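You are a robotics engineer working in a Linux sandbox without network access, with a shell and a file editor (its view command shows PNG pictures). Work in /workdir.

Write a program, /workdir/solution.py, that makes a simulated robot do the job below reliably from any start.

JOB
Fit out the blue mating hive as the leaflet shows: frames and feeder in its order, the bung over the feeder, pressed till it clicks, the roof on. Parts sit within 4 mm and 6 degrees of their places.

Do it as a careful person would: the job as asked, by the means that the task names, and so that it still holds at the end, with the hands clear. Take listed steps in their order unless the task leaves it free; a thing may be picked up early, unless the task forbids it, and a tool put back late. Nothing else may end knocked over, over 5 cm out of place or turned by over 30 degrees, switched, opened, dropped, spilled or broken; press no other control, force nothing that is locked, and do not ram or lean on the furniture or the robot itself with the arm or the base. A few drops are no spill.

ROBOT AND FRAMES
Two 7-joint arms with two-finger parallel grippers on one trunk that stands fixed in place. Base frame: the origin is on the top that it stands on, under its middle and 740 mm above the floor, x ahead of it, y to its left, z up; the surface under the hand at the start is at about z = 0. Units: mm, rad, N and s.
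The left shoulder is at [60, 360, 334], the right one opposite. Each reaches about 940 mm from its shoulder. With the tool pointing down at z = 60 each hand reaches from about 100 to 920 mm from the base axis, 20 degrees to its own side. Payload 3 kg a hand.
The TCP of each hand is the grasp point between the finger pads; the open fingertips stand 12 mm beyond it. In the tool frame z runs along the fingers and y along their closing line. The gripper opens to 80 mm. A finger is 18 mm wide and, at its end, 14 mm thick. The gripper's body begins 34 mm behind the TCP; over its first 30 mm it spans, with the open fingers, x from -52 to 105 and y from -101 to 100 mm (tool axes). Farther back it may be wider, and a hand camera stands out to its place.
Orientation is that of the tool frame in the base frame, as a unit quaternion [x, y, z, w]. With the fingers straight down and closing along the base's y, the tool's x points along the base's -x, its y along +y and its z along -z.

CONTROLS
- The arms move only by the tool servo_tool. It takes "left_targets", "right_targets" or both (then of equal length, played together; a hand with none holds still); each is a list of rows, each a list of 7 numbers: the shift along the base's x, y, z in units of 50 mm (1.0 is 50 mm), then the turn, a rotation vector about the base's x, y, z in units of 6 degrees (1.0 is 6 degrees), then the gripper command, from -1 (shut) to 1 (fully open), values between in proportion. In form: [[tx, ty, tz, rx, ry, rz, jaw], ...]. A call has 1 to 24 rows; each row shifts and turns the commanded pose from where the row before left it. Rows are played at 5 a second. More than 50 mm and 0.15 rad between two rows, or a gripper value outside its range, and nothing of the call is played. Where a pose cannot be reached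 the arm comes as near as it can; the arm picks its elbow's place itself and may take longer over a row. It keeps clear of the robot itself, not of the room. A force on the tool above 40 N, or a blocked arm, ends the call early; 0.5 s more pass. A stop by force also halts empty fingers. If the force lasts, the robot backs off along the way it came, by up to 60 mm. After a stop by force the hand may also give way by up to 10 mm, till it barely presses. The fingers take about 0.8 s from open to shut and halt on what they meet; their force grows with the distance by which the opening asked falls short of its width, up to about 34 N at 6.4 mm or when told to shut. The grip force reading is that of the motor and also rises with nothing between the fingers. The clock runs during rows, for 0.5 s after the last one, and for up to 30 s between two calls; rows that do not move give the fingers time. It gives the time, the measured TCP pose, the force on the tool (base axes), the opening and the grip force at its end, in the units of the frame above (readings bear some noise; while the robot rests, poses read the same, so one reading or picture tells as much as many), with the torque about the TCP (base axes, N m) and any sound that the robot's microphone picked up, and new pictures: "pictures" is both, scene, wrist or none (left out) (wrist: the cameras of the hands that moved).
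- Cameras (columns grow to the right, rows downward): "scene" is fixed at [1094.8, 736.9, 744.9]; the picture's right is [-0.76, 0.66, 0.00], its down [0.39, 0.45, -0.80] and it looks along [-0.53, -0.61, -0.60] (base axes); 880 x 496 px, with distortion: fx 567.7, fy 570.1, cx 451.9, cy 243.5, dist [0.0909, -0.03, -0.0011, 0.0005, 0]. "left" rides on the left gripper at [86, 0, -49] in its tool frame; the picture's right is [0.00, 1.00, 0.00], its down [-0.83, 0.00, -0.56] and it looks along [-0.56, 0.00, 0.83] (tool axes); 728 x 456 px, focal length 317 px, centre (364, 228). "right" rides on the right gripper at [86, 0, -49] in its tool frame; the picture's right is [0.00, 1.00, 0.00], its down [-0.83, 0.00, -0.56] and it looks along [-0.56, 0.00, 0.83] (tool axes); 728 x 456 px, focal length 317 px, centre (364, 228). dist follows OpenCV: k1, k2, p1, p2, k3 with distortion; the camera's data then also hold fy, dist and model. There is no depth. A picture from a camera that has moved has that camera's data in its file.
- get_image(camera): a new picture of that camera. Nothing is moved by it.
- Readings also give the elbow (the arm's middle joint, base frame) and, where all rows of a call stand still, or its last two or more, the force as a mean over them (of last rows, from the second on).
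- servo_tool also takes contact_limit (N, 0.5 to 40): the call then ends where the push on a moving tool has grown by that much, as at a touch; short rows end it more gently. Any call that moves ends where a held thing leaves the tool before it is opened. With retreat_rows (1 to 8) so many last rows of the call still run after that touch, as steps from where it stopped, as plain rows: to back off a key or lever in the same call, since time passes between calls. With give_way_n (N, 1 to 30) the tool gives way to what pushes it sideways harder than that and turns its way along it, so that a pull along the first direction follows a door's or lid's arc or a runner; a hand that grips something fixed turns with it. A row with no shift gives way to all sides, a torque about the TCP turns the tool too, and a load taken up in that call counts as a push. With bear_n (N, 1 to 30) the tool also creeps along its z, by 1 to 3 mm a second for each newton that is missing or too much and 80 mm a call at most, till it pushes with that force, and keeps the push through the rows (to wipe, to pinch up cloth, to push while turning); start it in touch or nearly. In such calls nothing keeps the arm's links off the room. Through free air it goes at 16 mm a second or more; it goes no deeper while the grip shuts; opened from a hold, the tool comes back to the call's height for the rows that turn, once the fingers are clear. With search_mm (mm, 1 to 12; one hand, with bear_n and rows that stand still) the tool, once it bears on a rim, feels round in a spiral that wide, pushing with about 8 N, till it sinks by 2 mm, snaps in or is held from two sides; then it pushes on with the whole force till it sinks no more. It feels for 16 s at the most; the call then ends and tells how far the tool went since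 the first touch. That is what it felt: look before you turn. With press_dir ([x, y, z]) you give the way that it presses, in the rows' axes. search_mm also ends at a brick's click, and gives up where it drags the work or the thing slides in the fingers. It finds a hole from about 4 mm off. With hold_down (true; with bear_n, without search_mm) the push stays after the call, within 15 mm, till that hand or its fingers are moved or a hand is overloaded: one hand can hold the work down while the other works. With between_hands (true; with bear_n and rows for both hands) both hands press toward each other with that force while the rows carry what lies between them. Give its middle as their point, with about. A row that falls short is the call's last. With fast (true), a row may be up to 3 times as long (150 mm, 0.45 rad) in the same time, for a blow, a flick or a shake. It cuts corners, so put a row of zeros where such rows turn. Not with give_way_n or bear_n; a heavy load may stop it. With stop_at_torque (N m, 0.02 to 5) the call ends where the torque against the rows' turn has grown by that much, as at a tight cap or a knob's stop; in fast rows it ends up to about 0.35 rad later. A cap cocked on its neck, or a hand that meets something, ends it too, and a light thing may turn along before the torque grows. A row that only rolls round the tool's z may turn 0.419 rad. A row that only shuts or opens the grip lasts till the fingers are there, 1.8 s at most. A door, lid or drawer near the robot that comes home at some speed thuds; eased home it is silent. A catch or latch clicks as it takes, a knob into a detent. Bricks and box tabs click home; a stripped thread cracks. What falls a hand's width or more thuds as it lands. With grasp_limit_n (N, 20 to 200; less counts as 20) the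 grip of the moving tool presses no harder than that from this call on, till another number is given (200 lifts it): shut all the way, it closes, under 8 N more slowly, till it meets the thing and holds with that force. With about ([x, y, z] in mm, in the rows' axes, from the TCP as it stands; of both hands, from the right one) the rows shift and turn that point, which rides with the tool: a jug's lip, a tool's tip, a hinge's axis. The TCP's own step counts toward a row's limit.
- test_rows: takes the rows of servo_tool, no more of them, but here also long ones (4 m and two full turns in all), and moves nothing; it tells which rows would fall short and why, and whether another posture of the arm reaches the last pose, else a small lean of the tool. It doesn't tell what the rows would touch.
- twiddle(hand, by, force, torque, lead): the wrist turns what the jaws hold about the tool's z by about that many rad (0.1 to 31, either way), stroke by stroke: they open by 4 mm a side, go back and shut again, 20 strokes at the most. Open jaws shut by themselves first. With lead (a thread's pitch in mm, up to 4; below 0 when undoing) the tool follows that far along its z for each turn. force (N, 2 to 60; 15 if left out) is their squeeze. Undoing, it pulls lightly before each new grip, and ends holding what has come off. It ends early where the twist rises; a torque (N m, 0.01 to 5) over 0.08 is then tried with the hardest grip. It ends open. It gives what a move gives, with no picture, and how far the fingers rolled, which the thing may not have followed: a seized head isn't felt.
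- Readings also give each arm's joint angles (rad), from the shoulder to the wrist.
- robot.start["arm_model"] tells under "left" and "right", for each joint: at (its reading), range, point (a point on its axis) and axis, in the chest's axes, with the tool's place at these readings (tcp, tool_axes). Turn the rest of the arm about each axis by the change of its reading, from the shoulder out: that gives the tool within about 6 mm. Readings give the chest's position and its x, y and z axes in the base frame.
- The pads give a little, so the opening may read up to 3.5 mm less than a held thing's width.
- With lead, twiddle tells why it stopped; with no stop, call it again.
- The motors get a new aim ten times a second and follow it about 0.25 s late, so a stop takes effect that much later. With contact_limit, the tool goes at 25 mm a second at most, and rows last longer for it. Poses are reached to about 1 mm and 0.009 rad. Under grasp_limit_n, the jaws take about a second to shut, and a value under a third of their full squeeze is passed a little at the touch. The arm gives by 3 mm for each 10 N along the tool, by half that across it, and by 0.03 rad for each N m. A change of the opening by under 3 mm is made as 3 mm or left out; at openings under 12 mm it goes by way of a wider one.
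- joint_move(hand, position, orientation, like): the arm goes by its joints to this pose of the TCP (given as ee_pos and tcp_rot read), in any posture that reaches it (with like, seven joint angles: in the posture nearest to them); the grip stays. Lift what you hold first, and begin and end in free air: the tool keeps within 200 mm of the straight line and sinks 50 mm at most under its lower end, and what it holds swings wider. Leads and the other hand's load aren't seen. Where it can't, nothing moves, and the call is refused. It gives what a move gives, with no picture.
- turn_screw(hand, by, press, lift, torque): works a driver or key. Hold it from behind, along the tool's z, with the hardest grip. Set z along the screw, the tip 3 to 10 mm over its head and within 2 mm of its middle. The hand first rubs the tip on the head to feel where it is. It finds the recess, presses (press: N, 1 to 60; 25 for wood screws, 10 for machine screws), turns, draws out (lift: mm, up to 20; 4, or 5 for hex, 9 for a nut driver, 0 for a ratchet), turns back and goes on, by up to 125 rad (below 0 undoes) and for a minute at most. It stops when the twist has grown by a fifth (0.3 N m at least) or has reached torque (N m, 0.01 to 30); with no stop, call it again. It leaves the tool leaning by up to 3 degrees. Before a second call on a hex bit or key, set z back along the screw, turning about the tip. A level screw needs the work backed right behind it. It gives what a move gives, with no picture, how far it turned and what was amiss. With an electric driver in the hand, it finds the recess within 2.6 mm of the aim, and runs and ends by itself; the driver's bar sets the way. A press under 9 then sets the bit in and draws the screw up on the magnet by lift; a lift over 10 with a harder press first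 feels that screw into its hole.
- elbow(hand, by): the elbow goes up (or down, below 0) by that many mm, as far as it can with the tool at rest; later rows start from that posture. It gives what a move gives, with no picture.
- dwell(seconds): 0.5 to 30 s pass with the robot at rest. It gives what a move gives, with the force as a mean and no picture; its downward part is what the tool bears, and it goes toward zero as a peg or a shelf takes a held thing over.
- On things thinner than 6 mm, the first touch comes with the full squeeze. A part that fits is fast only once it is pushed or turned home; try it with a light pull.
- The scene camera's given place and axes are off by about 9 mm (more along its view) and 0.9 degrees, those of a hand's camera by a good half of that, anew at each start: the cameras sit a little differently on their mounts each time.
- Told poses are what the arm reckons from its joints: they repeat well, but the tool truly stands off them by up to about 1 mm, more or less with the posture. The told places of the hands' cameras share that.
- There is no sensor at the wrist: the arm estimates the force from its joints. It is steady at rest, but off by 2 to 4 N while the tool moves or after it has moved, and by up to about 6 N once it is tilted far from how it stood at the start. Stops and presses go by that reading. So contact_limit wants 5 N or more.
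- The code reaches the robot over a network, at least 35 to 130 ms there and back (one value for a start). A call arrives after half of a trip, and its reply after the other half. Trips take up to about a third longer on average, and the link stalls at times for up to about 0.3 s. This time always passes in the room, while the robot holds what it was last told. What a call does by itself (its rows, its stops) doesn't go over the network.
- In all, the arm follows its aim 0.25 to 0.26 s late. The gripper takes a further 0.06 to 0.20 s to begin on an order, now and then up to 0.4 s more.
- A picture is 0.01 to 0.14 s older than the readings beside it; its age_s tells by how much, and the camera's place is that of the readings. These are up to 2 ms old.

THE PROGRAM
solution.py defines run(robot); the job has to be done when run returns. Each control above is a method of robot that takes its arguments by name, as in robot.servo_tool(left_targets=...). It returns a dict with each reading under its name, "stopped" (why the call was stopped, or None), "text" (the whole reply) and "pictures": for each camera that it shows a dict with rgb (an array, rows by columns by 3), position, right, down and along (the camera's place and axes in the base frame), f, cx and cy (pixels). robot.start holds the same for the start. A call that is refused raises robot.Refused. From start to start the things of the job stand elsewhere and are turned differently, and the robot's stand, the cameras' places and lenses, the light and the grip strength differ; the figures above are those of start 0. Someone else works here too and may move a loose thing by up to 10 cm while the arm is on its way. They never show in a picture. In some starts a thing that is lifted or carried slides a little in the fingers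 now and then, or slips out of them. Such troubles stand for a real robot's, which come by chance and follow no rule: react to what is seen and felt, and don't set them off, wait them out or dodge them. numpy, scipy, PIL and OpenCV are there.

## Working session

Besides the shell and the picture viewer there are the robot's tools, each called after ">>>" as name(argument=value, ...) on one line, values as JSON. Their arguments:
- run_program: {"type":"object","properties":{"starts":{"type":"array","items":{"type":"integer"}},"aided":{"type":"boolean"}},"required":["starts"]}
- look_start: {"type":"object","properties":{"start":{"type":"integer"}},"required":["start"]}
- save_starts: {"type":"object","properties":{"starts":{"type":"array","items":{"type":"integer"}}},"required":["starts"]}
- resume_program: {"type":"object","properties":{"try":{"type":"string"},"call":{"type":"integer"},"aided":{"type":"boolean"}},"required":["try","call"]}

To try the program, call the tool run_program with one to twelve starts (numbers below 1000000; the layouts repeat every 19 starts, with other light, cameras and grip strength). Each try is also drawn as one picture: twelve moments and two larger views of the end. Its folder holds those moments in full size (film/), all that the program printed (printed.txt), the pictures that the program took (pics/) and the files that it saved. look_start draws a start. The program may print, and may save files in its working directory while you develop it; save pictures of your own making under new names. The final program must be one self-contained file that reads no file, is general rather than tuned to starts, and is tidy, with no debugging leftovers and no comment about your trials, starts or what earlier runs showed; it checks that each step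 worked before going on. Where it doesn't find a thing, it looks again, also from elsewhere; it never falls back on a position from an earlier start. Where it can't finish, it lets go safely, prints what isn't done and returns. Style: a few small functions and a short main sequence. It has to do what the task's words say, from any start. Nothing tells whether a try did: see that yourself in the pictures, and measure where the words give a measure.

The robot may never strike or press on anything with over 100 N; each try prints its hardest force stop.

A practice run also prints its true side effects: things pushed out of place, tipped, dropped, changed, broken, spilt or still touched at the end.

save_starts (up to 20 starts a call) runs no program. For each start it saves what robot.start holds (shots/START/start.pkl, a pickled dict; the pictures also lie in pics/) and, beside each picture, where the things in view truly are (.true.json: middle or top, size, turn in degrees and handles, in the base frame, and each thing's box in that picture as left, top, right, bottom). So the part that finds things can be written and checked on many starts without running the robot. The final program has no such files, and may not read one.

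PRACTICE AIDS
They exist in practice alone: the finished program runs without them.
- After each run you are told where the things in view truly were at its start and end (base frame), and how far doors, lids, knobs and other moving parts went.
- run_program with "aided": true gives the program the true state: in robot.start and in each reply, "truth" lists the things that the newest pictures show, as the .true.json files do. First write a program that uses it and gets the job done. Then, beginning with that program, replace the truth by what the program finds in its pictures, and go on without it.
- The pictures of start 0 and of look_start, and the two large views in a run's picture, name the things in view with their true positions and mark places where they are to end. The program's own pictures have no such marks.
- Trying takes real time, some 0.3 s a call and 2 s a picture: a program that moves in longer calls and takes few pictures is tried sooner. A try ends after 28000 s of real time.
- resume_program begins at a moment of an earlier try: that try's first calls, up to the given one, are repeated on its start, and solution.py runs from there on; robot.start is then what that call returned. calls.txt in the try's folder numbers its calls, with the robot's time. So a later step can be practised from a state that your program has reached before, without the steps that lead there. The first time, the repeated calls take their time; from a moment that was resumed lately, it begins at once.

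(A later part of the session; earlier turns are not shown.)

>>> run_program(starts=[50,51,52,53,54,55,56,57,58,59,60,61], aided=true)

```text
start 50: the program ran to its end; ended at 460 s after 275 calls; force stops 6, the hardest at 50 N; side effects: hv crown is still touched; hv bung is still touched; picture: runs/015_start50/film.png
truly, at the start (base frame, mm): hive body middle [404.0, 231.0, 79.0], turned 89.0 degrees; floor slide middle [600.0, 156.0, 21.0], turned 0.0 degrees; entrance block middle [605.0, 300.0, 20.0], turned 90.0 degrees; yellow wax frame middle [444.0, 504.0, 69.0], turned 90.0 degrees; brown comb frame middle [444.0, 424.0, 69.0], turned 90.0 degrees; brown comb frame middle [444.0, 584.0, 69.0], turned 90.0 degrees; yellow wax frame middle [444.0, 624.0, 69.0], turned 90.0 degrees; yellow wax frame middle [444.0, 464.0, 69.0], turned 90.0 degrees; frame feeder middle [444.0, 544.0, 69.0], turned 90.0 degrees; crown board middle [624.0, 523.0, 24.0], turned 90.0 degrees; queen cage middle [662.0, 17.0, 46.0], turned -134.0 degrees; hive roof middle [567.0, -197.0, 49.0], turned 94.0 degrees; cork bung middle [496.0, -2.0, 32.0], turned 88.0 degrees; front hive board middle [600.0, 202.0, 5.0], turned 90.0 degrees; left hive board middle [532.0, -111.0, 33.0], turned 88.0 degrees; right hive board middle [534.0, 524.0, 54.0], turned 90.0 degrees
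truly, at the end (base frame, mm): hive body middle [399.0, 144.0, 79.0], turned 90.0 degrees; floor slide middle [428.0, 144.0, 31.0], turned 91.0 degrees; entrance block middle [475.0, 215.0, 54.0], turned 89.0 degrees; yellow wax frame middle [390.0, 198.0, 103.0], turned 91.0 degrees; brown comb frame middle [391.0, 91.0, 103.0], turned 91.0 degrees; brown comb frame middle [390.0, 126.0, 103.0], turned 91.0 degrees; yellow wax frame middle [391.0, 55.0, 103.0], turned 91.0 degrees; yellow wax frame middle [390.0, 162.0, 103.0], turned 91.0 degrees; frame feeder middle [389.0, 234.0, 103.0], turned 91.0 degrees; crown board middle [528.0, -86.0, 125.0], turned 105.0 degrees; queen cage middle [522.0, -121.0, 101.0], turned -75.0 degrees; hive roof middle [536.0, -216.0, 49.0], turned 98.0 degrees; cork bung middle [504.0, -1.0, 142.0], turned 84.0 degrees; left hive board middle [535.0, -126.0, 33.0], turned 89.0 degrees; front hive board middle [600.0, 202.0, 5.0], turned 90.0 degrees; hive leaflet middle [215.0, -85.0, 133.0], turned 89.0 degrees
Trying again, as the fingers missed the entrance block.
0@161 1@185 2@210 3@231 4@253 Trying again, as something is in the way of the yellow frame.
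5@291 Trying again, as something is in the way of the yellow frame.
6@332 7@354 8@380 9@404 Trying again, as the bung does not find its seat.
Trying again, as the left arm was held up.
Trying again, as the left arm was held up.
Trying again, as the left arm was held up.
Trying again, as the left arm was held up.
10@458 Stopped, as the bung would not go into its place. Not fitted: bung, roof

start 51: the program ran to its end; ended at 444 s after 258 calls; force stops 0; side effects: none; picture: runs/015_start51/film.png
truly, at the start (base frame, mm): hive body middle [389.0, 241.0, 79.0], turned 89.0 degrees; floor slide middle [588.0, 121.0, 21.0], turned -5.0 degrees; entrance block middle [605.0, 264.0, 20.0], turned 85.0 degrees; yellow wax frame middle [300.0, 613.0, 69.0], turned 70.0 degrees; brown comb frame middle [272.0, 538.0, 69.0], turned 70.0 degrees; brown comb frame middle [328.0, 688.0, 69.0], turned 70.0 degrees; yellow wax frame middle [342.0, 725.0, 69.0], turned 70.0 degrees; yellow wax frame middle [286.0, 575.0, 69.0], turned 70.0 degrees; frame feeder middle [314.0, 650.0, 69.0], turned 70.0 degrees; crown board middle [514.0, 592.0, 24.0], turned -114.0 degrees; queen cage middle [641.0, -28.0, 46.0], turned 16.0 degrees; hive roof middle [546.0, -259.0, 49.0], turned 82.0 degrees; cork bung middle [458.0, -54.0, 32.0], turned 90.0 degrees; right hive board middle [392.0, 600.0, 54.0], turned 70.0 degrees; front hive board middle [591.0, 167.0, 5.0], turned 85.0 degrees; left hive board middle [498.0, -163.0, 33.0], turned 90.0 degrees
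truly, at the end (base frame, mm): hive body middle [387.0, 242.0, 79.0], turned 90.0 degrees; floor slide middle [414.0, 242.0, 31.0], turned 90.0 degrees; entrance block middle [461.0, 313.0, 54.0], turned 90.0 degrees; crown board middle [378.0, 243.0, 164.0], turned 90.0 degrees; queen cage middle [378.0, 207.0, 142.0], turned 90.0 degrees; hive roof middle [377.0, 243.0, 184.0], turned 90.0 degrees; cork bung middle [377.0, 333.0, 162.0], turned 60.0 degrees; right hive board middle [392.0, 600.0, 54.0], turned 70.0 degrees; new carrot seed tin middle [230.0, 930.0, 141.0], turned 106.0 degrees
0@133 1@157 2@182 3@205 4@227 5@249 Trying again, as something is in the way of the yellow frame.
6@287 7@321 8@349 9@374 10@405 11@439

start 52: the program ran to its end; ended at 419 s after 239 calls; force stops 5, the hardest at 57 N; side effects: hv crown is still touched; hv bung is still touched; picture: runs/015_start52/film.png
truly, at the start (base frame, mm): hive body middle [395.0, 238.0, 79.0], turned 91.0 degrees; floor slide middle [610.0, 171.0, 21.0], turned 7.0 degrees; entrance block middle [598.0, 314.0, 20.0], turned 97.0 degrees; yellow wax frame middle [401.0, 521.0, 69.0], turned 100.0 degrees; brown comb frame middle [415.0, 442.0, 69.0], turned 100.0 degrees; brown comb frame middle [388.0, 600.0, 69.0], turned 100.0 degrees; yellow wax frame middle [381.0, 639.0, 69.0], turned 100.0 degrees; yellow wax frame middle [408.0, 482.0, 69.0], turned 100.0 degrees; frame feeder middle [394.0, 560.0, 69.0], turned 100.0 degrees; crown board middle [575.0, 571.0, 24.0], turned 100.0 degrees; queen cage middle [643.0, 21.0, 46.0], turned 85.0 degrees; hive roof middle [507.0, -225.0, 49.0], turned -109.0 degrees; cork bung middle [480.0, 11.0, 32.0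], turned 88.0 degrees; right hive board middle [486.0, 556.0, 54.0], turned 100.0 degrees; left hive board middle [517.0, -98.0, 33.0], turned 88.0 degrees; hive leaflet middle [219.0, -86.0, 133.0], turned 91.0 degrees
truly, at the end (base frame, mm): hive body middle [422.0, 6.0, 79.0], turned 95.0 degrees; floor slide middle [449.0, 7.0, 31.0], turned 95.0 degrees; entrance block middle [492.0, 82.0, 54.0], turned 94.0 degrees; yellow wax frame middle [409.0, 59.0, 103.0], turned 95.0 degrees; brown comb frame middle [415.0, -13.0, 103.0], turned 95.0 degrees; brown comb frame middle [418.0, -49.0, 103.0], turned 95.0 degrees; yellow wax frame middle [420.0, -84.0, 103.0], turned 95.0 degrees; yellow wax frame middle [412.0, 23.0, 103.0], turned 95.0 degrees; frame feeder middle [406.0, 95.0, 103.0], turned 95.0 degrees; crown board middle [476.0, -64.0, 177.0], turned 81.0 degrees; queen cage middle [465.0, -100.0, 163.0], turned 83.0 degrees; hive roof middle [563.0, -379.0, 49.0], turned -101.0 degrees; cork bung middle [489.0, 25.0, 169.0], turned 62.0 degrees; front hive board middle [604.0, 216.0, 5.0], turned 97.0 degrees; hive leaflet middle [219.0, -86.0, 133.0], turned 91.0 degrees; left hive board middle [557.0, -253.0, 33.0], turned 96.0 degrees
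0@144 1@169 2@196 3@219 4@241 5@263 6@287 7@309 8@335 9@361 Trying again, as the bung does not find its seat.
Trying again, as the left arm was held up.
Trying again, as the left arm was held up.
Trying again, as the left arm was held up.
Trying again, as the left arm was held up.
10@417 Stopped, as the bung would not go into its place. Not fitted: bung, roof

start 53: the program ran to its end; ended at 487 s after 276 calls; force stops 1, the hardest at 40 N; side effects: none; picture: runs/015_start53/film.png
truly, at the start (base frame, mm): hive body middle [320.0, 279.0, 79.0], turned -18.0 degrees; floor slide middle [588.0, 172.0, 21.0], turned -1.0 degrees; entrance block middle [675.0, 328.0, 19.0], turned 7.0 degrees; yellow wax frame middle [387.0, 541.0, 69.0], turned 94.0 degrees; brown comb frame middle [393.0, 462.0, 69.0], turned 94.0 degrees; brown comb frame middle [381.0, 621.0, 69.0], turned 94.0 degrees; yellow wax frame middle [378.0, 661.0, 69.0], turned 94.0 degrees; yellow wax frame middle [390.0, 502.0, 69.0], turned 94.0 degrees; frame feeder middle [384.0, 581.0, 69.0], turned 94.0 degrees; crown board middle [544.0, 636.0, 24.0], turned 94.0 degrees; queen cage middle [651.0, -33.0, 46.0], turned 175.0 degrees; hive roof middle [525.0, -257.0, 49.0], turned -61.0 degrees; cork bung middle [499.0, -45.0, 32.0], turned 87.0 degrees; front hive board middle [588.0, 218.0, 5.0], turned 89.0 degrees; left hive board middle [533.0, -155.0, 33.0], turned 87.0 degrees; right hive board middle [475.0, 568.0, 54.0], turned 94.0 degrees
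truly, at the end (base frame, mm): hive body middle [387.0, 267.0, 79.0], turned 90.0 degrees; floor slide middle [414.0, 267.0, 31.0], turned 90.0 degrees; entrance block middle [461.0, 338.0, 54.0], turned 90.0 degrees; crown board middle [379.0, 267.0, 164.0], turned 90.0 degrees; queen cage middle [379.0, 231.0, 142.0], turned 90.0 degrees; hive roof middle [378.0, 268.0, 184.0], turned -90.0 degrees; cork bung middle [378.0, 357.0, 162.0], turned 57.0 degrees; right hive board middle [475.0, 568.0, 54.0], turned 94.0 degrees; new carrot seed tin middle [230.0, 930.0, 141.0], turned 106.0 degrees
0@193 1@218 2@243 3@266 4@290 5@311 6@337 7@363 8@389 9@414 10@447 11@481

start 54: the program ran to its end; ended at 494 s after 269 calls; force stops 0; side effects: none; picture: runs/015_start54/film.png
truly, at the start (base frame, mm): hive body middle [397.0, -12.0, 79.0], turned 93.0 degrees; floor slide middle [593.0, -41.0, 21.0], turned -4.0 degrees; entrance block middle [609.0, 102.0, 20.0], turned 86.0 degrees; yellow wax frame middle [393.0, 323.0, 69.0], turned 97.0 degrees; brown comb frame middle [403.0, 243.0, 69.0], turned 97.0 degrees; brown comb frame middle [383.0, 402.0, 69.0], turned 97.0 degrees; yellow wax frame middle [378.0, 442.0, 69.0], turned 97.0 degrees; yellow wax frame middle [398.0, 283.0, 69.0], turned 97.0 degrees; frame feeder middle [388.0, 362.0, 69.0], turned 97.0 degrees; crown board middle [591.0, 372.0, 24.0], turned 89.0 degrees; queen cage middle [583.0, -245.0, 50.0], turned 84.0 degrees; hive roof middle [517.0, -391.0, 49.0], turned 174.0 degrees; cork bung middle [493.0, -235.0, 32.0], turned 84.0 degrees; front hive board middle [596.0, 5.0, 5.0], turned 86.0 degrees; right hive board middle [479.0, 354.0, 54.0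], turned 97.0 degrees; left hive board middle [522.0, -347.0, 33.0], turned 84.0 degrees
truly, at the end (base frame, mm): hive body middle [395.0, -13.0, 79.0], turned 94.0 degrees; floor slide middle [422.0, -11.0, 31.0], turned 94.0 degrees; entrance block middle [465.0, 62.0, 54.0], turned 94.0 degrees; crown board middle [385.0, -14.0, 164.0], turned 94.0 degrees; queen cage middle [387.0, -50.0, 142.0], turned 94.0 degrees; hive roof middle [386.0, -12.0, 184.0], turned 94.0 degrees; cork bung middle [380.0, 76.0, 162.0], turned 66.0 degrees; new carrot seed tin middle [230.0, 730.0, 141.0], turned 106.0 degrees; stone dish middle [420.0, 750.0, 146.0], turned 166.0 degrees; new spinach seed tin middle [230.0, 782.0, 141.0], turned 88.0 degrees; new squash seed tin middle [230.0, 834.0, 141.0], turned 85.0 degrees; hive leaflet middle [230.0, -341.0, 133.0], turned 93.0 degrees
0@155 1@189 2@218 3@244 4@269 5@292 6@318 7@349 8@375 9@405 10@442 11@490

start 55: the program ran to its end; ended at 459 s after 256 calls; force stops 0; side effects: none; picture: runs/015_start55/film.png
truly, at the start (base frame, mm): hive body middle [393.0, -21.0, 79.0], turned 93.0 degrees; floor slide middle [614.0, -56.0, 21.0], turned 2.0 degrees; entrance block middle [614.0, 88.0, 20.0], turned 92.0 degrees; yellow wax frame middle [399.0, 355.0, 69.0], turned 84.0 degrees; brown comb frame middle [391.0, 276.0, 69.0], turned 84.0 degrees; brown comb frame middle [407.0, 435.0, 69.0], turned 84.0 degrees; yellow wax frame middle [411.0, 475.0, 69.0], turned 84.0 degrees; yellow wax frame middle [395.0, 316.0, 69.0], turned 84.0 degrees; frame feeder middle [403.0, 395.0, 69.0], turned 84.0 degrees; crown board middle [603.0, 400.0, 24.0], turned 78.0 degrees; queen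 cage middle [641.0, -244.0, 46.0], turned -159.0 degrees; hive roof middle [521.0, -411.0, 49.0], turned -179.0 degrees; cork bung middle [477.0, -261.0, 32.0], turned 91.0 degrees; right hive board middle [490.0, 366.0, 54.0], turned 84.0 degrees; front hive board middle [612.0, -10.0, 5.0], turned 92.0 degrees; stone dish middle [420.0, 750.0, 146.0], turned 166.0 degrees
truly, at the end (base frame, mm): hive body middle [392.0, -20.0, 79.0], turned 94.0 degrees; floor slide middle [418.0, -18.0, 31.0], turned 94.0 degrees; entrance block middle [461.0, 55.0, 54.0], turned 94.0 degrees; crown board middle [383.0, -22.0, 164.0], turned 94.0 degrees; queen cage middle [385.0, -57.0, 142.0], turned -86.0 degrees; hive roof middle [383.0, -20.0, 184.0], turned -86.0 degrees; cork bung middle [377.0, 68.0, 162.0], turned 66.0 degrees; new carrot seed tin middle [230.0, 730.0, 141.0], turned 106.0 degrees; stone dish middle [420.0, 750.0, 146.0], turned 166.0 degrees; new spinach seed tin middle [230.0, 782.0, 141.0], turned 88.0 degrees; new squash seed tin middle [230.0, 834.0, 141.0], turned 85.0 degrees; hive leaflet middle [228.0, -351.0, 133.0], turned 93.0 degrees
0@145 1@177 2@201 3@225 4@250 5@276 6@299 7@326 8@352 9@383 10@421 11@454

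start 56: the program ran to its end; ended at 464 s after 266 calls; force stops 0; side effects: none; picture: runs/015_start56/film.png
truly, at the start (base frame, mm): hive body middle [331.0, 277.0, 79.0], turned 169.0 degrees; floor slide middle [616.0, 138.0, 21.0], turned -83.0 degrees; entrance block middle [556.0, 280.0, 20.0], turned -107.0 degrees; yellow wax frame middle [413.0, 535.0, 69.0], turned 101.0 degrees; brown comb frame middle [429.0, 457.0, 69.0], turned 101.0 degrees; brown comb frame middle [397.0, 613.0, 69.0], turned 101.0 degrees; yellow wax frame middle [389.0, 653.0, 69.0], turned 101.0 degrees; yellow wax frame middle [421.0, 496.0, 69.0], turned 101.0 degrees; frame feeder middle [405.0, 574.0, 69.0], turned 101.0 degrees; crown board middle [585.0, 590.0, 24.0], turned 101.0 degrees; queen cage middle [549.0, -36.0, 50.0], turned 92.0 degrees; hive roof middle [564.0, -202.0, 49.0], turned 176.0 degrees; cork bung middle [460.0, -40.0, 32.0], turned 92.0 degrees; right hive board middle [497.0, 572.0, 54.0], turned 101.0 degrees; left hive board middle [504.0, -146.0, 33.0], turned 92.0 degrees; hive leaflet middle [211.0, -86.0, 133.0], turned 94.0 degrees
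truly, at the end (base frame, mm): hive body middle [393.0, 276.0, 79.0], turned 91.0 degrees; floor slide middle [420.0, 276.0, 31.0], turned 91.0 degrees; entrance block middle [466.0, 347.0, 54.0], turned 91.0 degrees; hive roof middle [383.0, 277.0, 184.0], turned 90.0 degrees; right hive board middle [497.0, 573.0, 54.0], turned 101.0 degrees; new carrot seed tin middle [230.0, 930.0, 141.0], turned 106.0 degrees
0@186 1@210 2@236 3@258 4@280 5@301 6@322 7@349 8@373 9@399 10@433 11@461

start 57: the program ran to its end; ended at 213 s after 97 calls; force stops 0; side effects: none; picture: runs/015_start57/film.png
truly, at the start (base frame, mm): hive body middle [410.0, -4.0, 79.0], turned 90.0 degrees; floor slide middle [612.0, -42.0, 21.0], turned -97.0 degrees; entrance block middle [620.0, 115.0, 20.0], turned 1.0 degrees; yellow wax frame middle [430.0, 295.0, 69.0], turned 98.0 degrees; brown comb frame middle [441.0, 215.0, 69.0], turned 98.0 degrees; brown comb frame middle [420.0, 374.0, 69.0], turned 98.0 degrees; yellow wax frame middle [414.0, 413.0, 69.0], turned 98.0 degrees; yellow wax frame middle [436.0, 255.0, 69.0], turned 98.0 degrees; frame feeder middle [425.0, 334.0, 69.0], turned 98.0 degrees; crown board middle [601.0, 441.0, 24.0], turned 90.0 degrees; queen cage middle [628.0, -197.0, 46.0], turned -175.0 degrees; hive roof middle [536.0, -437.0, 49.0], turned -76.0 degrees; cork bung middle [489.0, -190.0, 32.0], turned 90.0 degrees; stone dish middle [420.0, 750.0, 146.0], turned 166.0 degrees; right hive board middle [517.0, 327.0, 54.0], turned 98.0 degrees; new carrot seed tin middle [230.0, 730.0, 141.0], turned 106.0 degrees
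truly, at the end (base frame, mm): hive body middle [410.0, -4.0, 79.0], turned 90.0 degrees; floor slide middle [437.0, -4.0, 31.0], turned 90.0 degrees; entrance block middle [571.0, 106.0, 20.0], turned 1.0 degrees; yellow wax frame middle [430.0, 295.0, 69.0], turned 98.0 degrees; brown comb frame middle [441.0, 215.0, 69.0], turned 98.0 degrees; brown comb frame middle [420.0, 374.0, 69.0], turned 98.0 degrees; yellow wax frame middle [414.0, 413.0, 69.0], turned 98.0 degrees; yellow wax frame middle [436.0, 255.0, 69.0], turned 98.0 degrees; frame feeder middle [425.0, 334.0, 69.0], turned 98.0 degrees; crown board middle [601.0, 441.0, 24.0], turned 90.0 degrees; queen cage middle [628.0, -197.0, 46.0], turned -175.0 degrees; hive roof middle [536.0, -437.0, 49.0], turned -76.0 degrees; cork bung middle [489.0, -190.0, 32.0], turned 90.0 degrees; new carrot seed tin middle [230.0, 730.0, 141.0], turned 106.0 degrees; stone dish middle [420.0, 750.0, 146.0], turned 166.0 degrees; new spinach seed tin middle [230.0, 782.0, 141.0], turned 88.0 degrees
Trying again, as the floor slide slipped out.
Trying again, as the floor slide slipped out.
0@160 Trying again, as the entrance block cannot be taken.
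Trying again, as the entrance block cannot be taken.
Trying again, as the entrance block cannot be taken.
Trying again, as the entrance block cannot be taken.
Trying again, as the entrance block cannot be taken.
1@207 Stopped, as the entrance block would not go into its place. Not fitted: entrance block, yellow frame, brown frame, brown frame, yellow frame, yellow frame, feeder, crown board, queen cage, bung, roof

start 58: the program ran to its end; ended at 475 s after 276 calls; force stops 1, the hardest at 40 N; side effects: none; picture: runs/015_start58/film.png
truly, at the start (base frame, mm): hive body middle [392.0, 190.0, 79.0], turned 92.0 degrees; floor slide middle [591.0, 166.0, 21.0], turned -6.0 degrees; entrance block middle [610.0, 308.0, 20.0], turned 84.0 degrees; yellow wax frame middle [389.0, 513.0, 69.0], turned 87.0 degrees; brown comb frame middle [385.0, 433.0, 69.0], turned 87.0 degrees; brown comb frame middle [393.0, 593.0, 69.0], turned 87.0 degrees; yellow wax frame middle [395.0, 633.0, 69.0], turned 87.0 degrees; yellow wax frame middle [387.0, 473.0, 69.0], turned 87.0 degrees; frame feeder middle [391.0, 553.0, 69.0], turned 87.0 degrees; crown board middle [570.0, 524.0, 24.0], turned 87.0 degrees; queen cage middle [632.0, -1.0, 46.0], turned -128.0 degrees; hive roof middle [571.0, -252.0, 49.0], turned 139.0 degrees; cork bung middle [473.0, -29.0, 32.0], turned 96.0 degrees; front hive board middle [595.0, 211.0, 5.0], turned 84.0 degrees; right hive board middle [480.0, 529.0, 54.0], turned 87.0 degrees; left hive board middle [524.0, -132.0, 33.0], turned 96.0 degrees
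truly, at the end (base frame, mm): hive body middle [391.0, 190.0, 79.0], turned 92.0 degrees; floor slide middle [418.0, 191.0, 31.0], turned 92.0 degrees; entrance block middle [462.0, 263.0, 54.0], turned 92.0 degrees; crown board middle [381.0, 189.0, 164.0], turned 92.0 degrees; queen cage middle [382.0, 153.0, 142.0], turned -88.0 degrees; hive roof middle [382.0, 190.0, 184.0], turned 92.0 degrees; cork bung middle [377.0, 279.0, 162.0], turned 68.0 degrees; right hive board middle [480.0, 529.0, 54.0], turned 87.0 degrees; new carrot seed tin middle [230.0, 930.0, 141.0], turned 106.0 degrees
0@130 1@155 2@181 3@205 4@227 Trying again, as something is in the way of the yellow frame.
5@274 Trying again, as something is in the way of the yellow frame.
6@315 7@355 8@381 9@406 10@434 11@470

start 59: the program ran to its end; ended at 444 s after 261 calls; force stops 0; side effects: none; picture: runs/015_start59/film.png
truly, at the start (base frame, mm): hive body middle [416.0, -93.0, 79.0], turned 90.0 degrees; floor slide middle [612.0, -145.0, 21.0], turned 2.0 degrees; entrance block middle [612.0, -1.0, 20.0], turned 92.0 degrees; yellow wax frame middle [394.0, 207.0, 69.0], turned 92.0 degrees; brown comb frame middle [397.0, 127.0, 69.0], turned 92.0 degrees; brown comb frame middle [392.0, 287.0, 69.0], turned 92.0 degrees; yellow wax frame middle [391.0, 327.0, 69.0], turned 92.0 degrees; yellow wax frame middle [395.0, 167.0, 69.0], turned 92.0 degrees; frame feeder middle [393.0, 247.0, 69.0], turned 92.0 degrees; crown board middle [602.0, 291.0, 24.0], turned 98.0 degrees; queen cage middle [649.0, -331.0, 46.0], turned 85.0 degrees; hive roof middle [494.0, -543.0, 49.0], turned 94.0 degrees; cork bung middle [486.0, -342.0, 32.0], turned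 96.0 degrees; front hive board middle [611.0, -99.0, 5.0], turned 92.0 degrees; left hive board middle [536.0, -445.0, 33.0], turned 96.0 degrees; right hive board middle [484.0, 230.0, 54.0], turned 92.0 degrees
truly, at the end (base frame, mm): hive body middle [414.0, -92.0, 79.0], turned 91.0 degrees; floor slide middle [441.0, -91.0, 31.0], turned 91.0 degrees; entrance block middle [487.0, -21.0, 54.0], turned 91.0 degrees; brown comb frame middle [407.0, -146.0, 103.0], turned 91.0 degrees; frame feeder middle [404.0, -3.0, 103.0], turned 91.0 degrees; crown board middle [404.0, -92.0, 164.0], turned 91.0 degrees; hive roof middle [405.0, -93.0, 184.0], turned 91.0 degrees; new carrot seed tin middle [230.0, 630.0, 141.0], turned 106.0 degrees; stone dish middle [420.0, 650.0, 146.0], turned 166.0 degrees; new spinach seed tin middle [230.0, 682.0, 141.0], turned 88.0 degrees; new squash seed tin middle [230.0, 734.0, 141.0], turned 85.0 degrees; hive leaflet middle [235.0, -414.0, 133.0], turned 91.0 degrees
0@141 1@173 2@214 3@235 4@258 5@282 6@303 7@324 8@349 9@379 10@412 11@440

start 60: the program ran to its end; ended at 401 s after 240 calls; force stops 6, the hardest at 42 N; side effects: hv crown is still touched; hv bung is still touched; hv frame0 does not stay where it was left; hv feeder does not stay where it was left; picture: runs/015_start60/film.png
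truly, at the start (base frame, mm): hive body middle [401.0, 215.0, 79.0], turned 90.0 degrees; floor slide middle [598.0, 139.0, 21.0], turned -175.0 degrees; entrance block middle [602.0, 287.0, 20.0], turned 90.0 degrees; yellow wax frame middle [404.0, 503.0, 69.0], turned 108.0 degrees; brown comb frame middle [429.0, 427.0, 69.0], turned 108.0 degrees; brown comb frame middle [379.0, 579.0, 69.0], turned 108.0 degrees; yellow wax frame middle [367.0, 617.0, 69.0], turned 108.0 degrees; yellow wax frame middle [417.0, 465.0, 69.0], turned 108.0 degrees; frame feeder middle [392.0, 541.0, 69.0], turned 108.0 degrees; crown board middle [569.0, 578.0, 24.0], turned 108.0 degrees; queen cage middle [621.0, -26.0, 46.0], turned 69.0 degrees; hive roof middle [527.0, -187.0, 49.0], turned -169.0 degrees; cork bung middle [458.0, -45.0, 32.0], turned 101.0 degrees; front hive board middle [597.0, 189.0, 5.0], turned 90.0 degrees; right hive board middle [484.0, 550.0, 54.0], turned 108.0 degrees; left hive board middle [519.0, -144.0, 33.0], turned 101.0 degrees
truly, at the end (base frame, mm): hive body middle [423.0, -48.0, 90.0], turned 106.0 degrees; floor slide middle [450.0, -36.0, 43.0], turned 106.0 degrees; entrance block middle [484.0, 43.0, 72.0], turned 104.0 degrees; yellow wax frame middle [400.0, -1.0, 119.0], turned 106.0 degrees; brown comb frame middle [421.0, -70.0, 112.0], turned 106.0 degrees; brown comb frame middle [430.0, -105.0, 109.0], turned 106.0 degrees; yellow wax frame middle [440.0, -139.0, 105.0], turned 106.0 degrees; yellow wax frame middle [411.0, -36.0, 116.0], turned 106.0 degrees; frame feeder middle [390.0, 33.0, 123.0], turned 106.0 degrees; crown board middle [485.0, -126.0, 192.0], turned 107.0 degrees; queen cage middle [497.0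, -161.0, 186.0], turned 108.0 degrees; hive roof middle [581.0, -321.0, 49.0], turned -165.0 degrees; cork bung middle [459.0, -40.0, 184.0], turned 96.0 degrees; hive leaflet middle [215.0, -108.0, 133.0], turned 91.0 degrees; left hive board middle [570.0, -281.0, 33.0], turned 106.0 degrees; front hive board middle [597.0, 189.0, 5.0], turned 90.0 degrees
0@128 1@153 2@179 3@201 4@225 5@249 6@270 7@292 8@317 9@342 Trying again, as the bung does not find its seat.
Trying again, as the left arm was held up.
Trying again, as the left arm was held up.
Trying again, as the left arm was held up.
Trying again, as the left arm was held up.
10@400 Stopped, as the bung would not go into its place. Not fitted: bung, roof

start 61: the program ran to its end; ended at 424 s after 250 calls; force stops 0; side effects: none; picture: runs/015_start61/film.png
truly, at the start (base frame, mm): hive body middle [383.0, 235.0, 79.0], turned 88.0 degrees; floor slide middle [639.0, 157.0, 21.0], turned 107.0 degrees; entrance block middle [605.0, 312.0, 20.0], turned 92.0 degrees; yellow wax frame middle [391.0, 501.0, 69.0], turned 91.0 degrees; brown comb frame middle [392.0, 421.0, 69.0], turned 91.0 degrees; brown comb frame middle [389.0, 581.0, 69.0], turned 91.0 degrees; yellow wax frame middle [389.0, 621.0, 69.0], turned 91.0 degrees; yellow wax frame middle [391.0, 461.0, 69.0], turned 91.0 degrees; frame feeder middle [390.0, 541.0, 69.0], turned 91.0 degrees; crown board middle [546.0, 569.0, 24.0], turned -87.0 degrees; queen cage middle [598.0, -153.0, 46.0], turned -56.0 degrees; hive roof middle [444.0, -260.0, 49.0], turned 94.0 degrees; cork bung middle [439.0, -51.0, 32.0], turned 94.0 degrees; right hive board middle [480.0, 522.0, 54.0], turned 91.0 degrees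; left hive board middle [486.0, -156.0, 33.0], turned 94.0 degrees; front hive board middle [604.0, 214.0, 5.0], turned 92.0 degrees
truly, at the end (base frame, mm): hive body middle [381.0, 235.0, 79.0], turned 89.0 degrees; floor slide middle [408.0, 235.0, 31.0], turned 89.0 degrees; entrance block middle [457.0, 304.0, 54.0], turned 89.0 degrees; hive roof middle [372.0, 235.0, 185.0], turned 89.0 degrees; right hive board middle [480.0, 522.0, 54.0], turned 91.0 degrees; new carrot seed tin middle [230.0, 930.0, 141.0], turned 106.0 degrees
0@105 1@130 2@155 3@178 4@201 Trying again, as something is in the way of the yellow frame.
5@240 Trying again, as something is in the way of the yellow frame.
6@280 7@303 8@334 9@359 10@392 11@420
```

```bash
cd /workdir; for s in 50 52 60; do echo "--- $s"; sed -n '/=== 10/,$p' runs/015_start$s/trace.txt | cut -c1-330 | sed 's/  */ /g' | head -32; done
```

```text
--- 50
=== 10 bung from call 243
#244 t410 take>travel l12 {'fast': True} [497.1 -1.7 103.2 -30.4 0.1 -0.0] F [-1.4 -0.2 0.5] w 52.2 
#245 take PIC left
 put take bung [496.1 -1.4 21.6 -0.5 0.0 0.0] mark 0.89
#246 t411 take>move l2 [495.7 -1.3 79.2 -30.4 0.1 -0.0] F [-1.6 0.5 1.8] w 52.2 
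#247 t414 take>feel l8 {'contact_limit': 9} [497.1 -1.1 44.1 -30.4 0.1 -0.0] F [-0.4 -1.2 2.3] w 52.2 
#248 t415 take>fingers l1 [497.0 -1.5 44.2 -30.4 0.1 -0.0] F [-0.2 -1.2 2.3] w 32.4 
#249 t416 take l3 [497.1 -0.8 67.9 -30.4 0.1 -0.0] F [-1.0 -2.3 1.7] w 32.4 
#250 t421 insert>insert>travel l17 [394.0 320.8 222.9 -60.4 -0.0 -0.3] F [-1.1 -1.2 0.6] w 32.4 
#251 insert>insert>line_up PIC left
 line_up brown 34/35 [393.7 321.1 200.0 -30.4 -0.1 -0.3] moved [ 0.3 -0.2 -0.4 -0.1 -0.1 -0.0]
 line_up wood 40/42 [394.1 231.3 150.0 89.6 0.0 0.0] moved [-0.4 -0.2 0.0 0.0 0.0 -0.0]
 rel [ 89.8 1.0 50.0 -120.0 -0.1 -0.3]
#252 t422 insert>insert>move l3 [395.2 320.9 192.6 -60.4 0.0 0.3] F [-0.5 -1.5 0.6] w 32.4 
#253 insert>insert>line_up PIC left
 line_up brown 33/34 [395.2 321.2 169.6 -30.4 -0.5 0.0] moved [ 0.1 -0.0 -0.1 -0.1 -0.2 -0.0]
 line_up wood 31/31 [394.3 231.3 150.0 89.6 0.0 0.0] moved [ 0.0 -0.2 0.0 0.0 0.0 -0.1]
 rel [ 89.9 -0.1 19.6 -120.0 -0.5 0.0]
#254 t423 insert>insert>enter_straight>move l2 [395.1 320.7 190.5 -60.4 0.5 0.4] F [ 0.3 -1.1 0.6] w 32.4 
#255 t426 insert>insert>enter_straight>feel l10 {'contact_limit': 8} [395.6 320.6 175.3 -60.4 0.6 -0.2] F [-0.6 -0.8 2.9] w 32.4 {'stopped': "stopped in row 10 (left hand): the force on the tool changed by as much as was asked; the commanded pose now lies on the row's line, as far along as the tool got"}
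#256 t427 insert>insert>enter_straight>feel l2 {'contact_limit': 9} [395.6 320.9 175.2 -60.4 0.4 0.0] F [ 0.2 -0.6 10.0] w 32.4 
#257 t428 insert>insert>enter_straight>feel l2 {'contact_limit': 12} [395.7 320.9 175.0 -60.4 0.4 0.0] F [-1.3 -1.4 15.2] w 32.4 
#258 t430 press l8 {'bear_n': 30, 'press_dir': [0, 0, -1]} [396.0 320.3 172.0 -60.5 0.4 0.0] F [-8.2 -2.0 28.2] w 32.4 {'heard': 'snap'}
#259 t432 let_go>release>fingers l1 [395.9 320.3 171.9 -60.5 0.4 0.0] F [-0.1 -1.0 1.0] w 51.6 
#260 t433 let_go>move l4 [394.0 320.7 232.4 -60.5 0.4 0.0] F [-1.7 0.0 -1.0] w 51.6 
#261 seated PIC left
 seated brown 94/95 [395.8 320.6 151.2 -30.3 -0.1 0.1] moved [ 1.0 -0.1 1.2 0.1 -0.1 0.1]
 seated wood 0/0 [394.3 231.3 150.0 89.6 0.0 0.0] moved [-0.0 -0.0 -0.0 -0.0 -0.0 -0.0]
 rel [ 89.4 -0.8 1.2 -119.9 -0.1 0.1]
 seated brown 90/90 [395.5 321.1 152.6 -31.0 0.1 0.2] moved [ 0.5 0.1 -5.4 0.2 0.1 -0.5]
 seated wood 0/0 [394.3 231.3 150.0 89.6 0.0 0.0] moved [-0.0 -0.0 -0.0 -0.0 -0.0 -0.0]
 rel [ 89.8 -0.5 2.6 -120.5 0.1 0.2]
--- 52
=== 10 bung from call 207
#208 t367 take>travel l12 {'fast': True} [ 481.4 10.7 104.0 -120.6 0.1 -0.1] F [-0.1 -1.3 1.2] w 52.3 
#209 take PIC left
 put take bung [480.5 11.6 21.9 -0.2 0.0 0.0] mark 0.81
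#210 t368 take>move l2 [ 479.9 12.6 79.5 -120.1 -0.0 0.3] F [-0.2 -1.0 0.6] w 52.3 
#211 t370 take>feel l8 {'contact_limit': 9} [ 481.1 11.2 44.4 -120.1 0.1 -0.2] F [-0.7 -3.3 1.4] w 52.3 
#212 t372 take>fingers l1 [ 481.1 11.2 44.5 -120.1 0.1 -0.2] F [-1.1 -2.9 1.8] w 32.4 
#213 t373 take l3 [ 481.6 11.6 68.6 -120.1 0.1 -0.2] F [ 0.4 -1.9 -0.5] w 32.6 
#214 t377 insert>insert>travel l17 [ 380.4 326.7 222.4 -148.1 -0.4 0.0] F [-0.6 -3.9 -1.5] w 32.6 
#215 insert>insert>line_up PIC left
 line_up brown 27/33 [380.5 326.7 199.3 -28.1 0.3 -0.5] moved [ 0.1 0.2 -0.5 -0.1 0.1 -0.0]
 line_up wood 41/42 [384.4 237.2 150.1 91.7 -0.0 0.0] moved [-0.5 -0.3 0.1 0.0 -0.0 -0.1]
 rel [ 89.6 1.3 49.3 -119.8 0.3 -0.5]
 line_up brown 30/34 [379.4 326.2 198.5 -28.1 1.1 -2.0] moved [-0.5 -0.8 -1.3 -1.6 0.9 -0.0]
 line_up wood 41/42 [384.4 237.4 150.0 91.7 -0.0 0.0] moved [-0.4 -0.3 0.1 0.0 -0.0 -0.1]
 rel [ 88.9 2.4 48.5 -119.8 1.1 -2.0]
#216 t379 insert>insert>move l3 [ 381.6 327.5 193.8 -148.7 0.7 0.1] F [-0.9 0.9 0.8] w 32.6 
#217 insert>insert>line_up PIC left
 line_up brown 33/34 [381.9 327.7 170.5 -28.7 -0.2 0.2] moved [-0.1 -0.2 -0.2 -0.2 0.1 -0.0]
 line_up wood 29/30 [384.4 237.1 150.1 91.7 -0.0 0.0] moved [-0.2 -0.0 0.2 0.0 -0.0 -0.0]
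 rel [ 90.6 -0.2 20.4 -120.4 -0.2 0.2]
#218 t380 insert>insert>enter_straight>move l2 [ 381.0 326.8 190.1 -148.2 0.2 0.2] F [-0.6 1.0 1.7] w 32.6 
#219 t382 insert>insert>enter_straight>feel l9 {'contact_limit': 8} [ 382.2 327.0 175.8 -148.2 0.6 -0.3] F [-0.7 -0.5 4.3] w 32.6 
#220 t384 insert>insert>enter_straight>feel l2 {'contact_limit': 9} [ 382.5 327.0 175.8 -148.2 0.4 0.1] F [ 0.8 -2.0 1.7] w 32.6 {'stopped': "stopped in row 2 (left hand): the force on the tool changed by as much as was asked; the commanded pose now lies on the row's line, as far along as the tool got"}
#221 t385 insert>insert>enter_straight>feel l3 {'contact_limit': 12} [ 382.4 327.0 175.7 -148.3 0.6 -0.3] F [ 1.5 -1.7 9.5] w 32.6 
#222 t387 press l8 {'bear_n': 30, 'press_dir': [0, 0, -1]} [ 382.6 327.4 171.4 -148.4 0.6 -0.2] F [-6.4 0.6 29.5] w 32.6 {'heard': 'snap'}
#223 t389 let_go>release>fingers l1 [ 382.5 327.4 171.2 -148.4 0.6 -0.3] F [ 0.2 -0.8 0.3] w 51.6 
#224 t390 let_go>move l4 [ 381.1 327.2 231.0 -148.4 0.6 -0.3] F [ 1.2 -1.6 0.1] w 51.6 
#225 seated PIC left
 seated brown 87/94 [382.0 327.4 151.5 -27.7 0.1 0.0] moved [0.0 0.5 1.4 0.0 0.1 0.6]
 seated wood 0/0 [384.4 237.1 150.1 91.7 -0.0 0.0] moved [ 0.0 -0.0 -0.0 0.0 -0.0 0.0]
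 rel [ 90.4 -0.3 1.4 -119.4 0.1 0.0]
--- 60
=== 10 bung from call 207
#208 t351 take>travel l20 {'fast': True} [460.0 -44.8 103.1 -0.6 -0.1 -0.3] F [ 0.4 -0.5 -1.4] w 52.1 
#209 take PIC left
 put take bung [458.1 -45.2 21.3 -0.7 0.0 0.0] mark 0.93
#210 t352 take>move l2 [458.5 -45.4 78.4 -0.5 0.2 0.1] F [ 2.2 -0.7 -1.8] w 52.1 
#211 t354 take>feel l7 {'contact_limit': 9} [457.8 -45.8 44.8 -1.0 -0.1 -0.3] F [-0.4 0.1 -0.8] w 52.1 
#212 t356 take>fingers l1 [457.8 -45.9 44.9 -1.0 -0.1 -0.3] F [-0.4 0.1 -0.8] w 32.4 
#213 t357 take l3 [457.9 -45.1 69.1 -1.0 -0.1 -0.3] F [ 0.3 -0.2 -1.3] w 32.4 
#214 t362 insert>insert>travel l17 [389.5 305.2 223.2 -29.5 0.0 0.1] F [ 1.1 -1.0 0.2] w 32.4 
#215 insert>insert>line_up PIC left
 line_up brown 35/35 [389.8 305.1 199.5 -29.5 -0.2 0.1] moved [ 0.1 0.0 -0.1 0.0 -0.3 0.0]
 line_up wood 41/42 [390.6 215.6 150.0 90.6 -0.0 -0.0] moved [-0.0 -0.3 0.1 -0.0 -0.0 -0.1]
 rel [ 89.5 -0.0 49.5 -120.1 -0.2 0.1]
#216 t363 insert>insert>move l3 [389.0 306.2 194.4 -29.5 0.0 0.1] F [ 0.5 1.3 -0.1] w 32.4 
#217 insert>insert>line_up PIC left
 line_up brown 35/35 [389.3 306.1 170.6 -29.5 -0.4 0.1] moved [ 0.0 0.0 -0.1 0.0 -0.2 0.0]
 line_up wood 29/29 [390.5 215.7 150.0 90.6 -0.0 -0.0] moved [ 0.1 0.1 0.1 -0.0 -0.0 0.0]
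 rel [ 90.4 0.3 20.6 -120.1 -0.4 0.1]
#218 t364 insert>insert>enter_straight>move l2 [390.0 305.4 190.0 -29.0 0.4 0.2] F [ 1.5 -1.1 -0.9] w 32.4 
#219 t366 insert>insert>enter_straight>feel l9 {'contact_limit': 8} [388.8 305.4 176.1 -29.4 0.4 0.0] F [0.0 0.2 3.2] w 32.4 
#220 t368 insert>insert>enter_straight>feel l2 {'contact_limit': 9} [389.2 305.4 176.1 -29.4 0.5 -0.0] F [-0.7 -1.4 1.8] w 32.4 {'stopped': "stopped in row 2 (left hand): the force on the tool changed by as much as was asked; the commanded pose now lies on the row's line, as far along as the tool got"}
#221 t369 insert>insert>enter_straight>feel l2 {'contact_limit': 12} [389.3 305.7 176.0 -29.5 0.3 -0.1] F [-0.9 -1.9 9.3] w 32.4 
#222 t371 press l8 {'bear_n': 30, 'press_dir': [0, 0, -1]} [389.9 305.7 174.0 -29.5 0.3 -0.1] F [-7.0 -1.0 29.1] w 32.4 
#223 t373 press l17 [389.8 305.6 171.4 -29.4 0.3 -0.1] F [-1.1 0.3 2.6] w 32.4 {'stopped': 'stopped in row 8 (left hand): the force on the tool passed its limit at 42 N (the readings are from after the stop); the commanded pose is now the measured one', 'heard': 'snap'}
#224 t374 let_go>release>fingers l1 [389.8 305.6 171.3 -29.4 0.3 -0.1] F [-0.1 0.0 -0.7] w 52.4 
#225 t375 let_go>move l4 [389.6 306.1 241.2 -29.4 0.3 -0.1] F [ 0.5 -0.5 -1.6] w 52.4 
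#226 seated PIC left
 seated brown 98/100 [389.0 305.9 151.6 -30.3 -0.1 -0.0] moved [-0.6 -0.2 1.6 -0.1 -0.1 -0.9]
 seated wood 0/0 [390.5 215.7 150.0 90.6 -0.0 -0.0] moved [ 0.0 -0.0 -0.0 0.0 0.0 -0.0]
 rel [ 90.2 0.6 1.6 -120.9 -0.1 -0.1]
 seated brown 99/100 [388.5 306.1 153.0 -29.7 0.1 -0.0] moved [-1.2 -0.2 -5.0 -0.0 0.1 -0.3]
 seated wood 0/0 [390.5 215.7 150.0 90.6 -0.0 -0.0] moved [ 0.0 -0.0 -0.0 0.0 0.0 -0.0]
```

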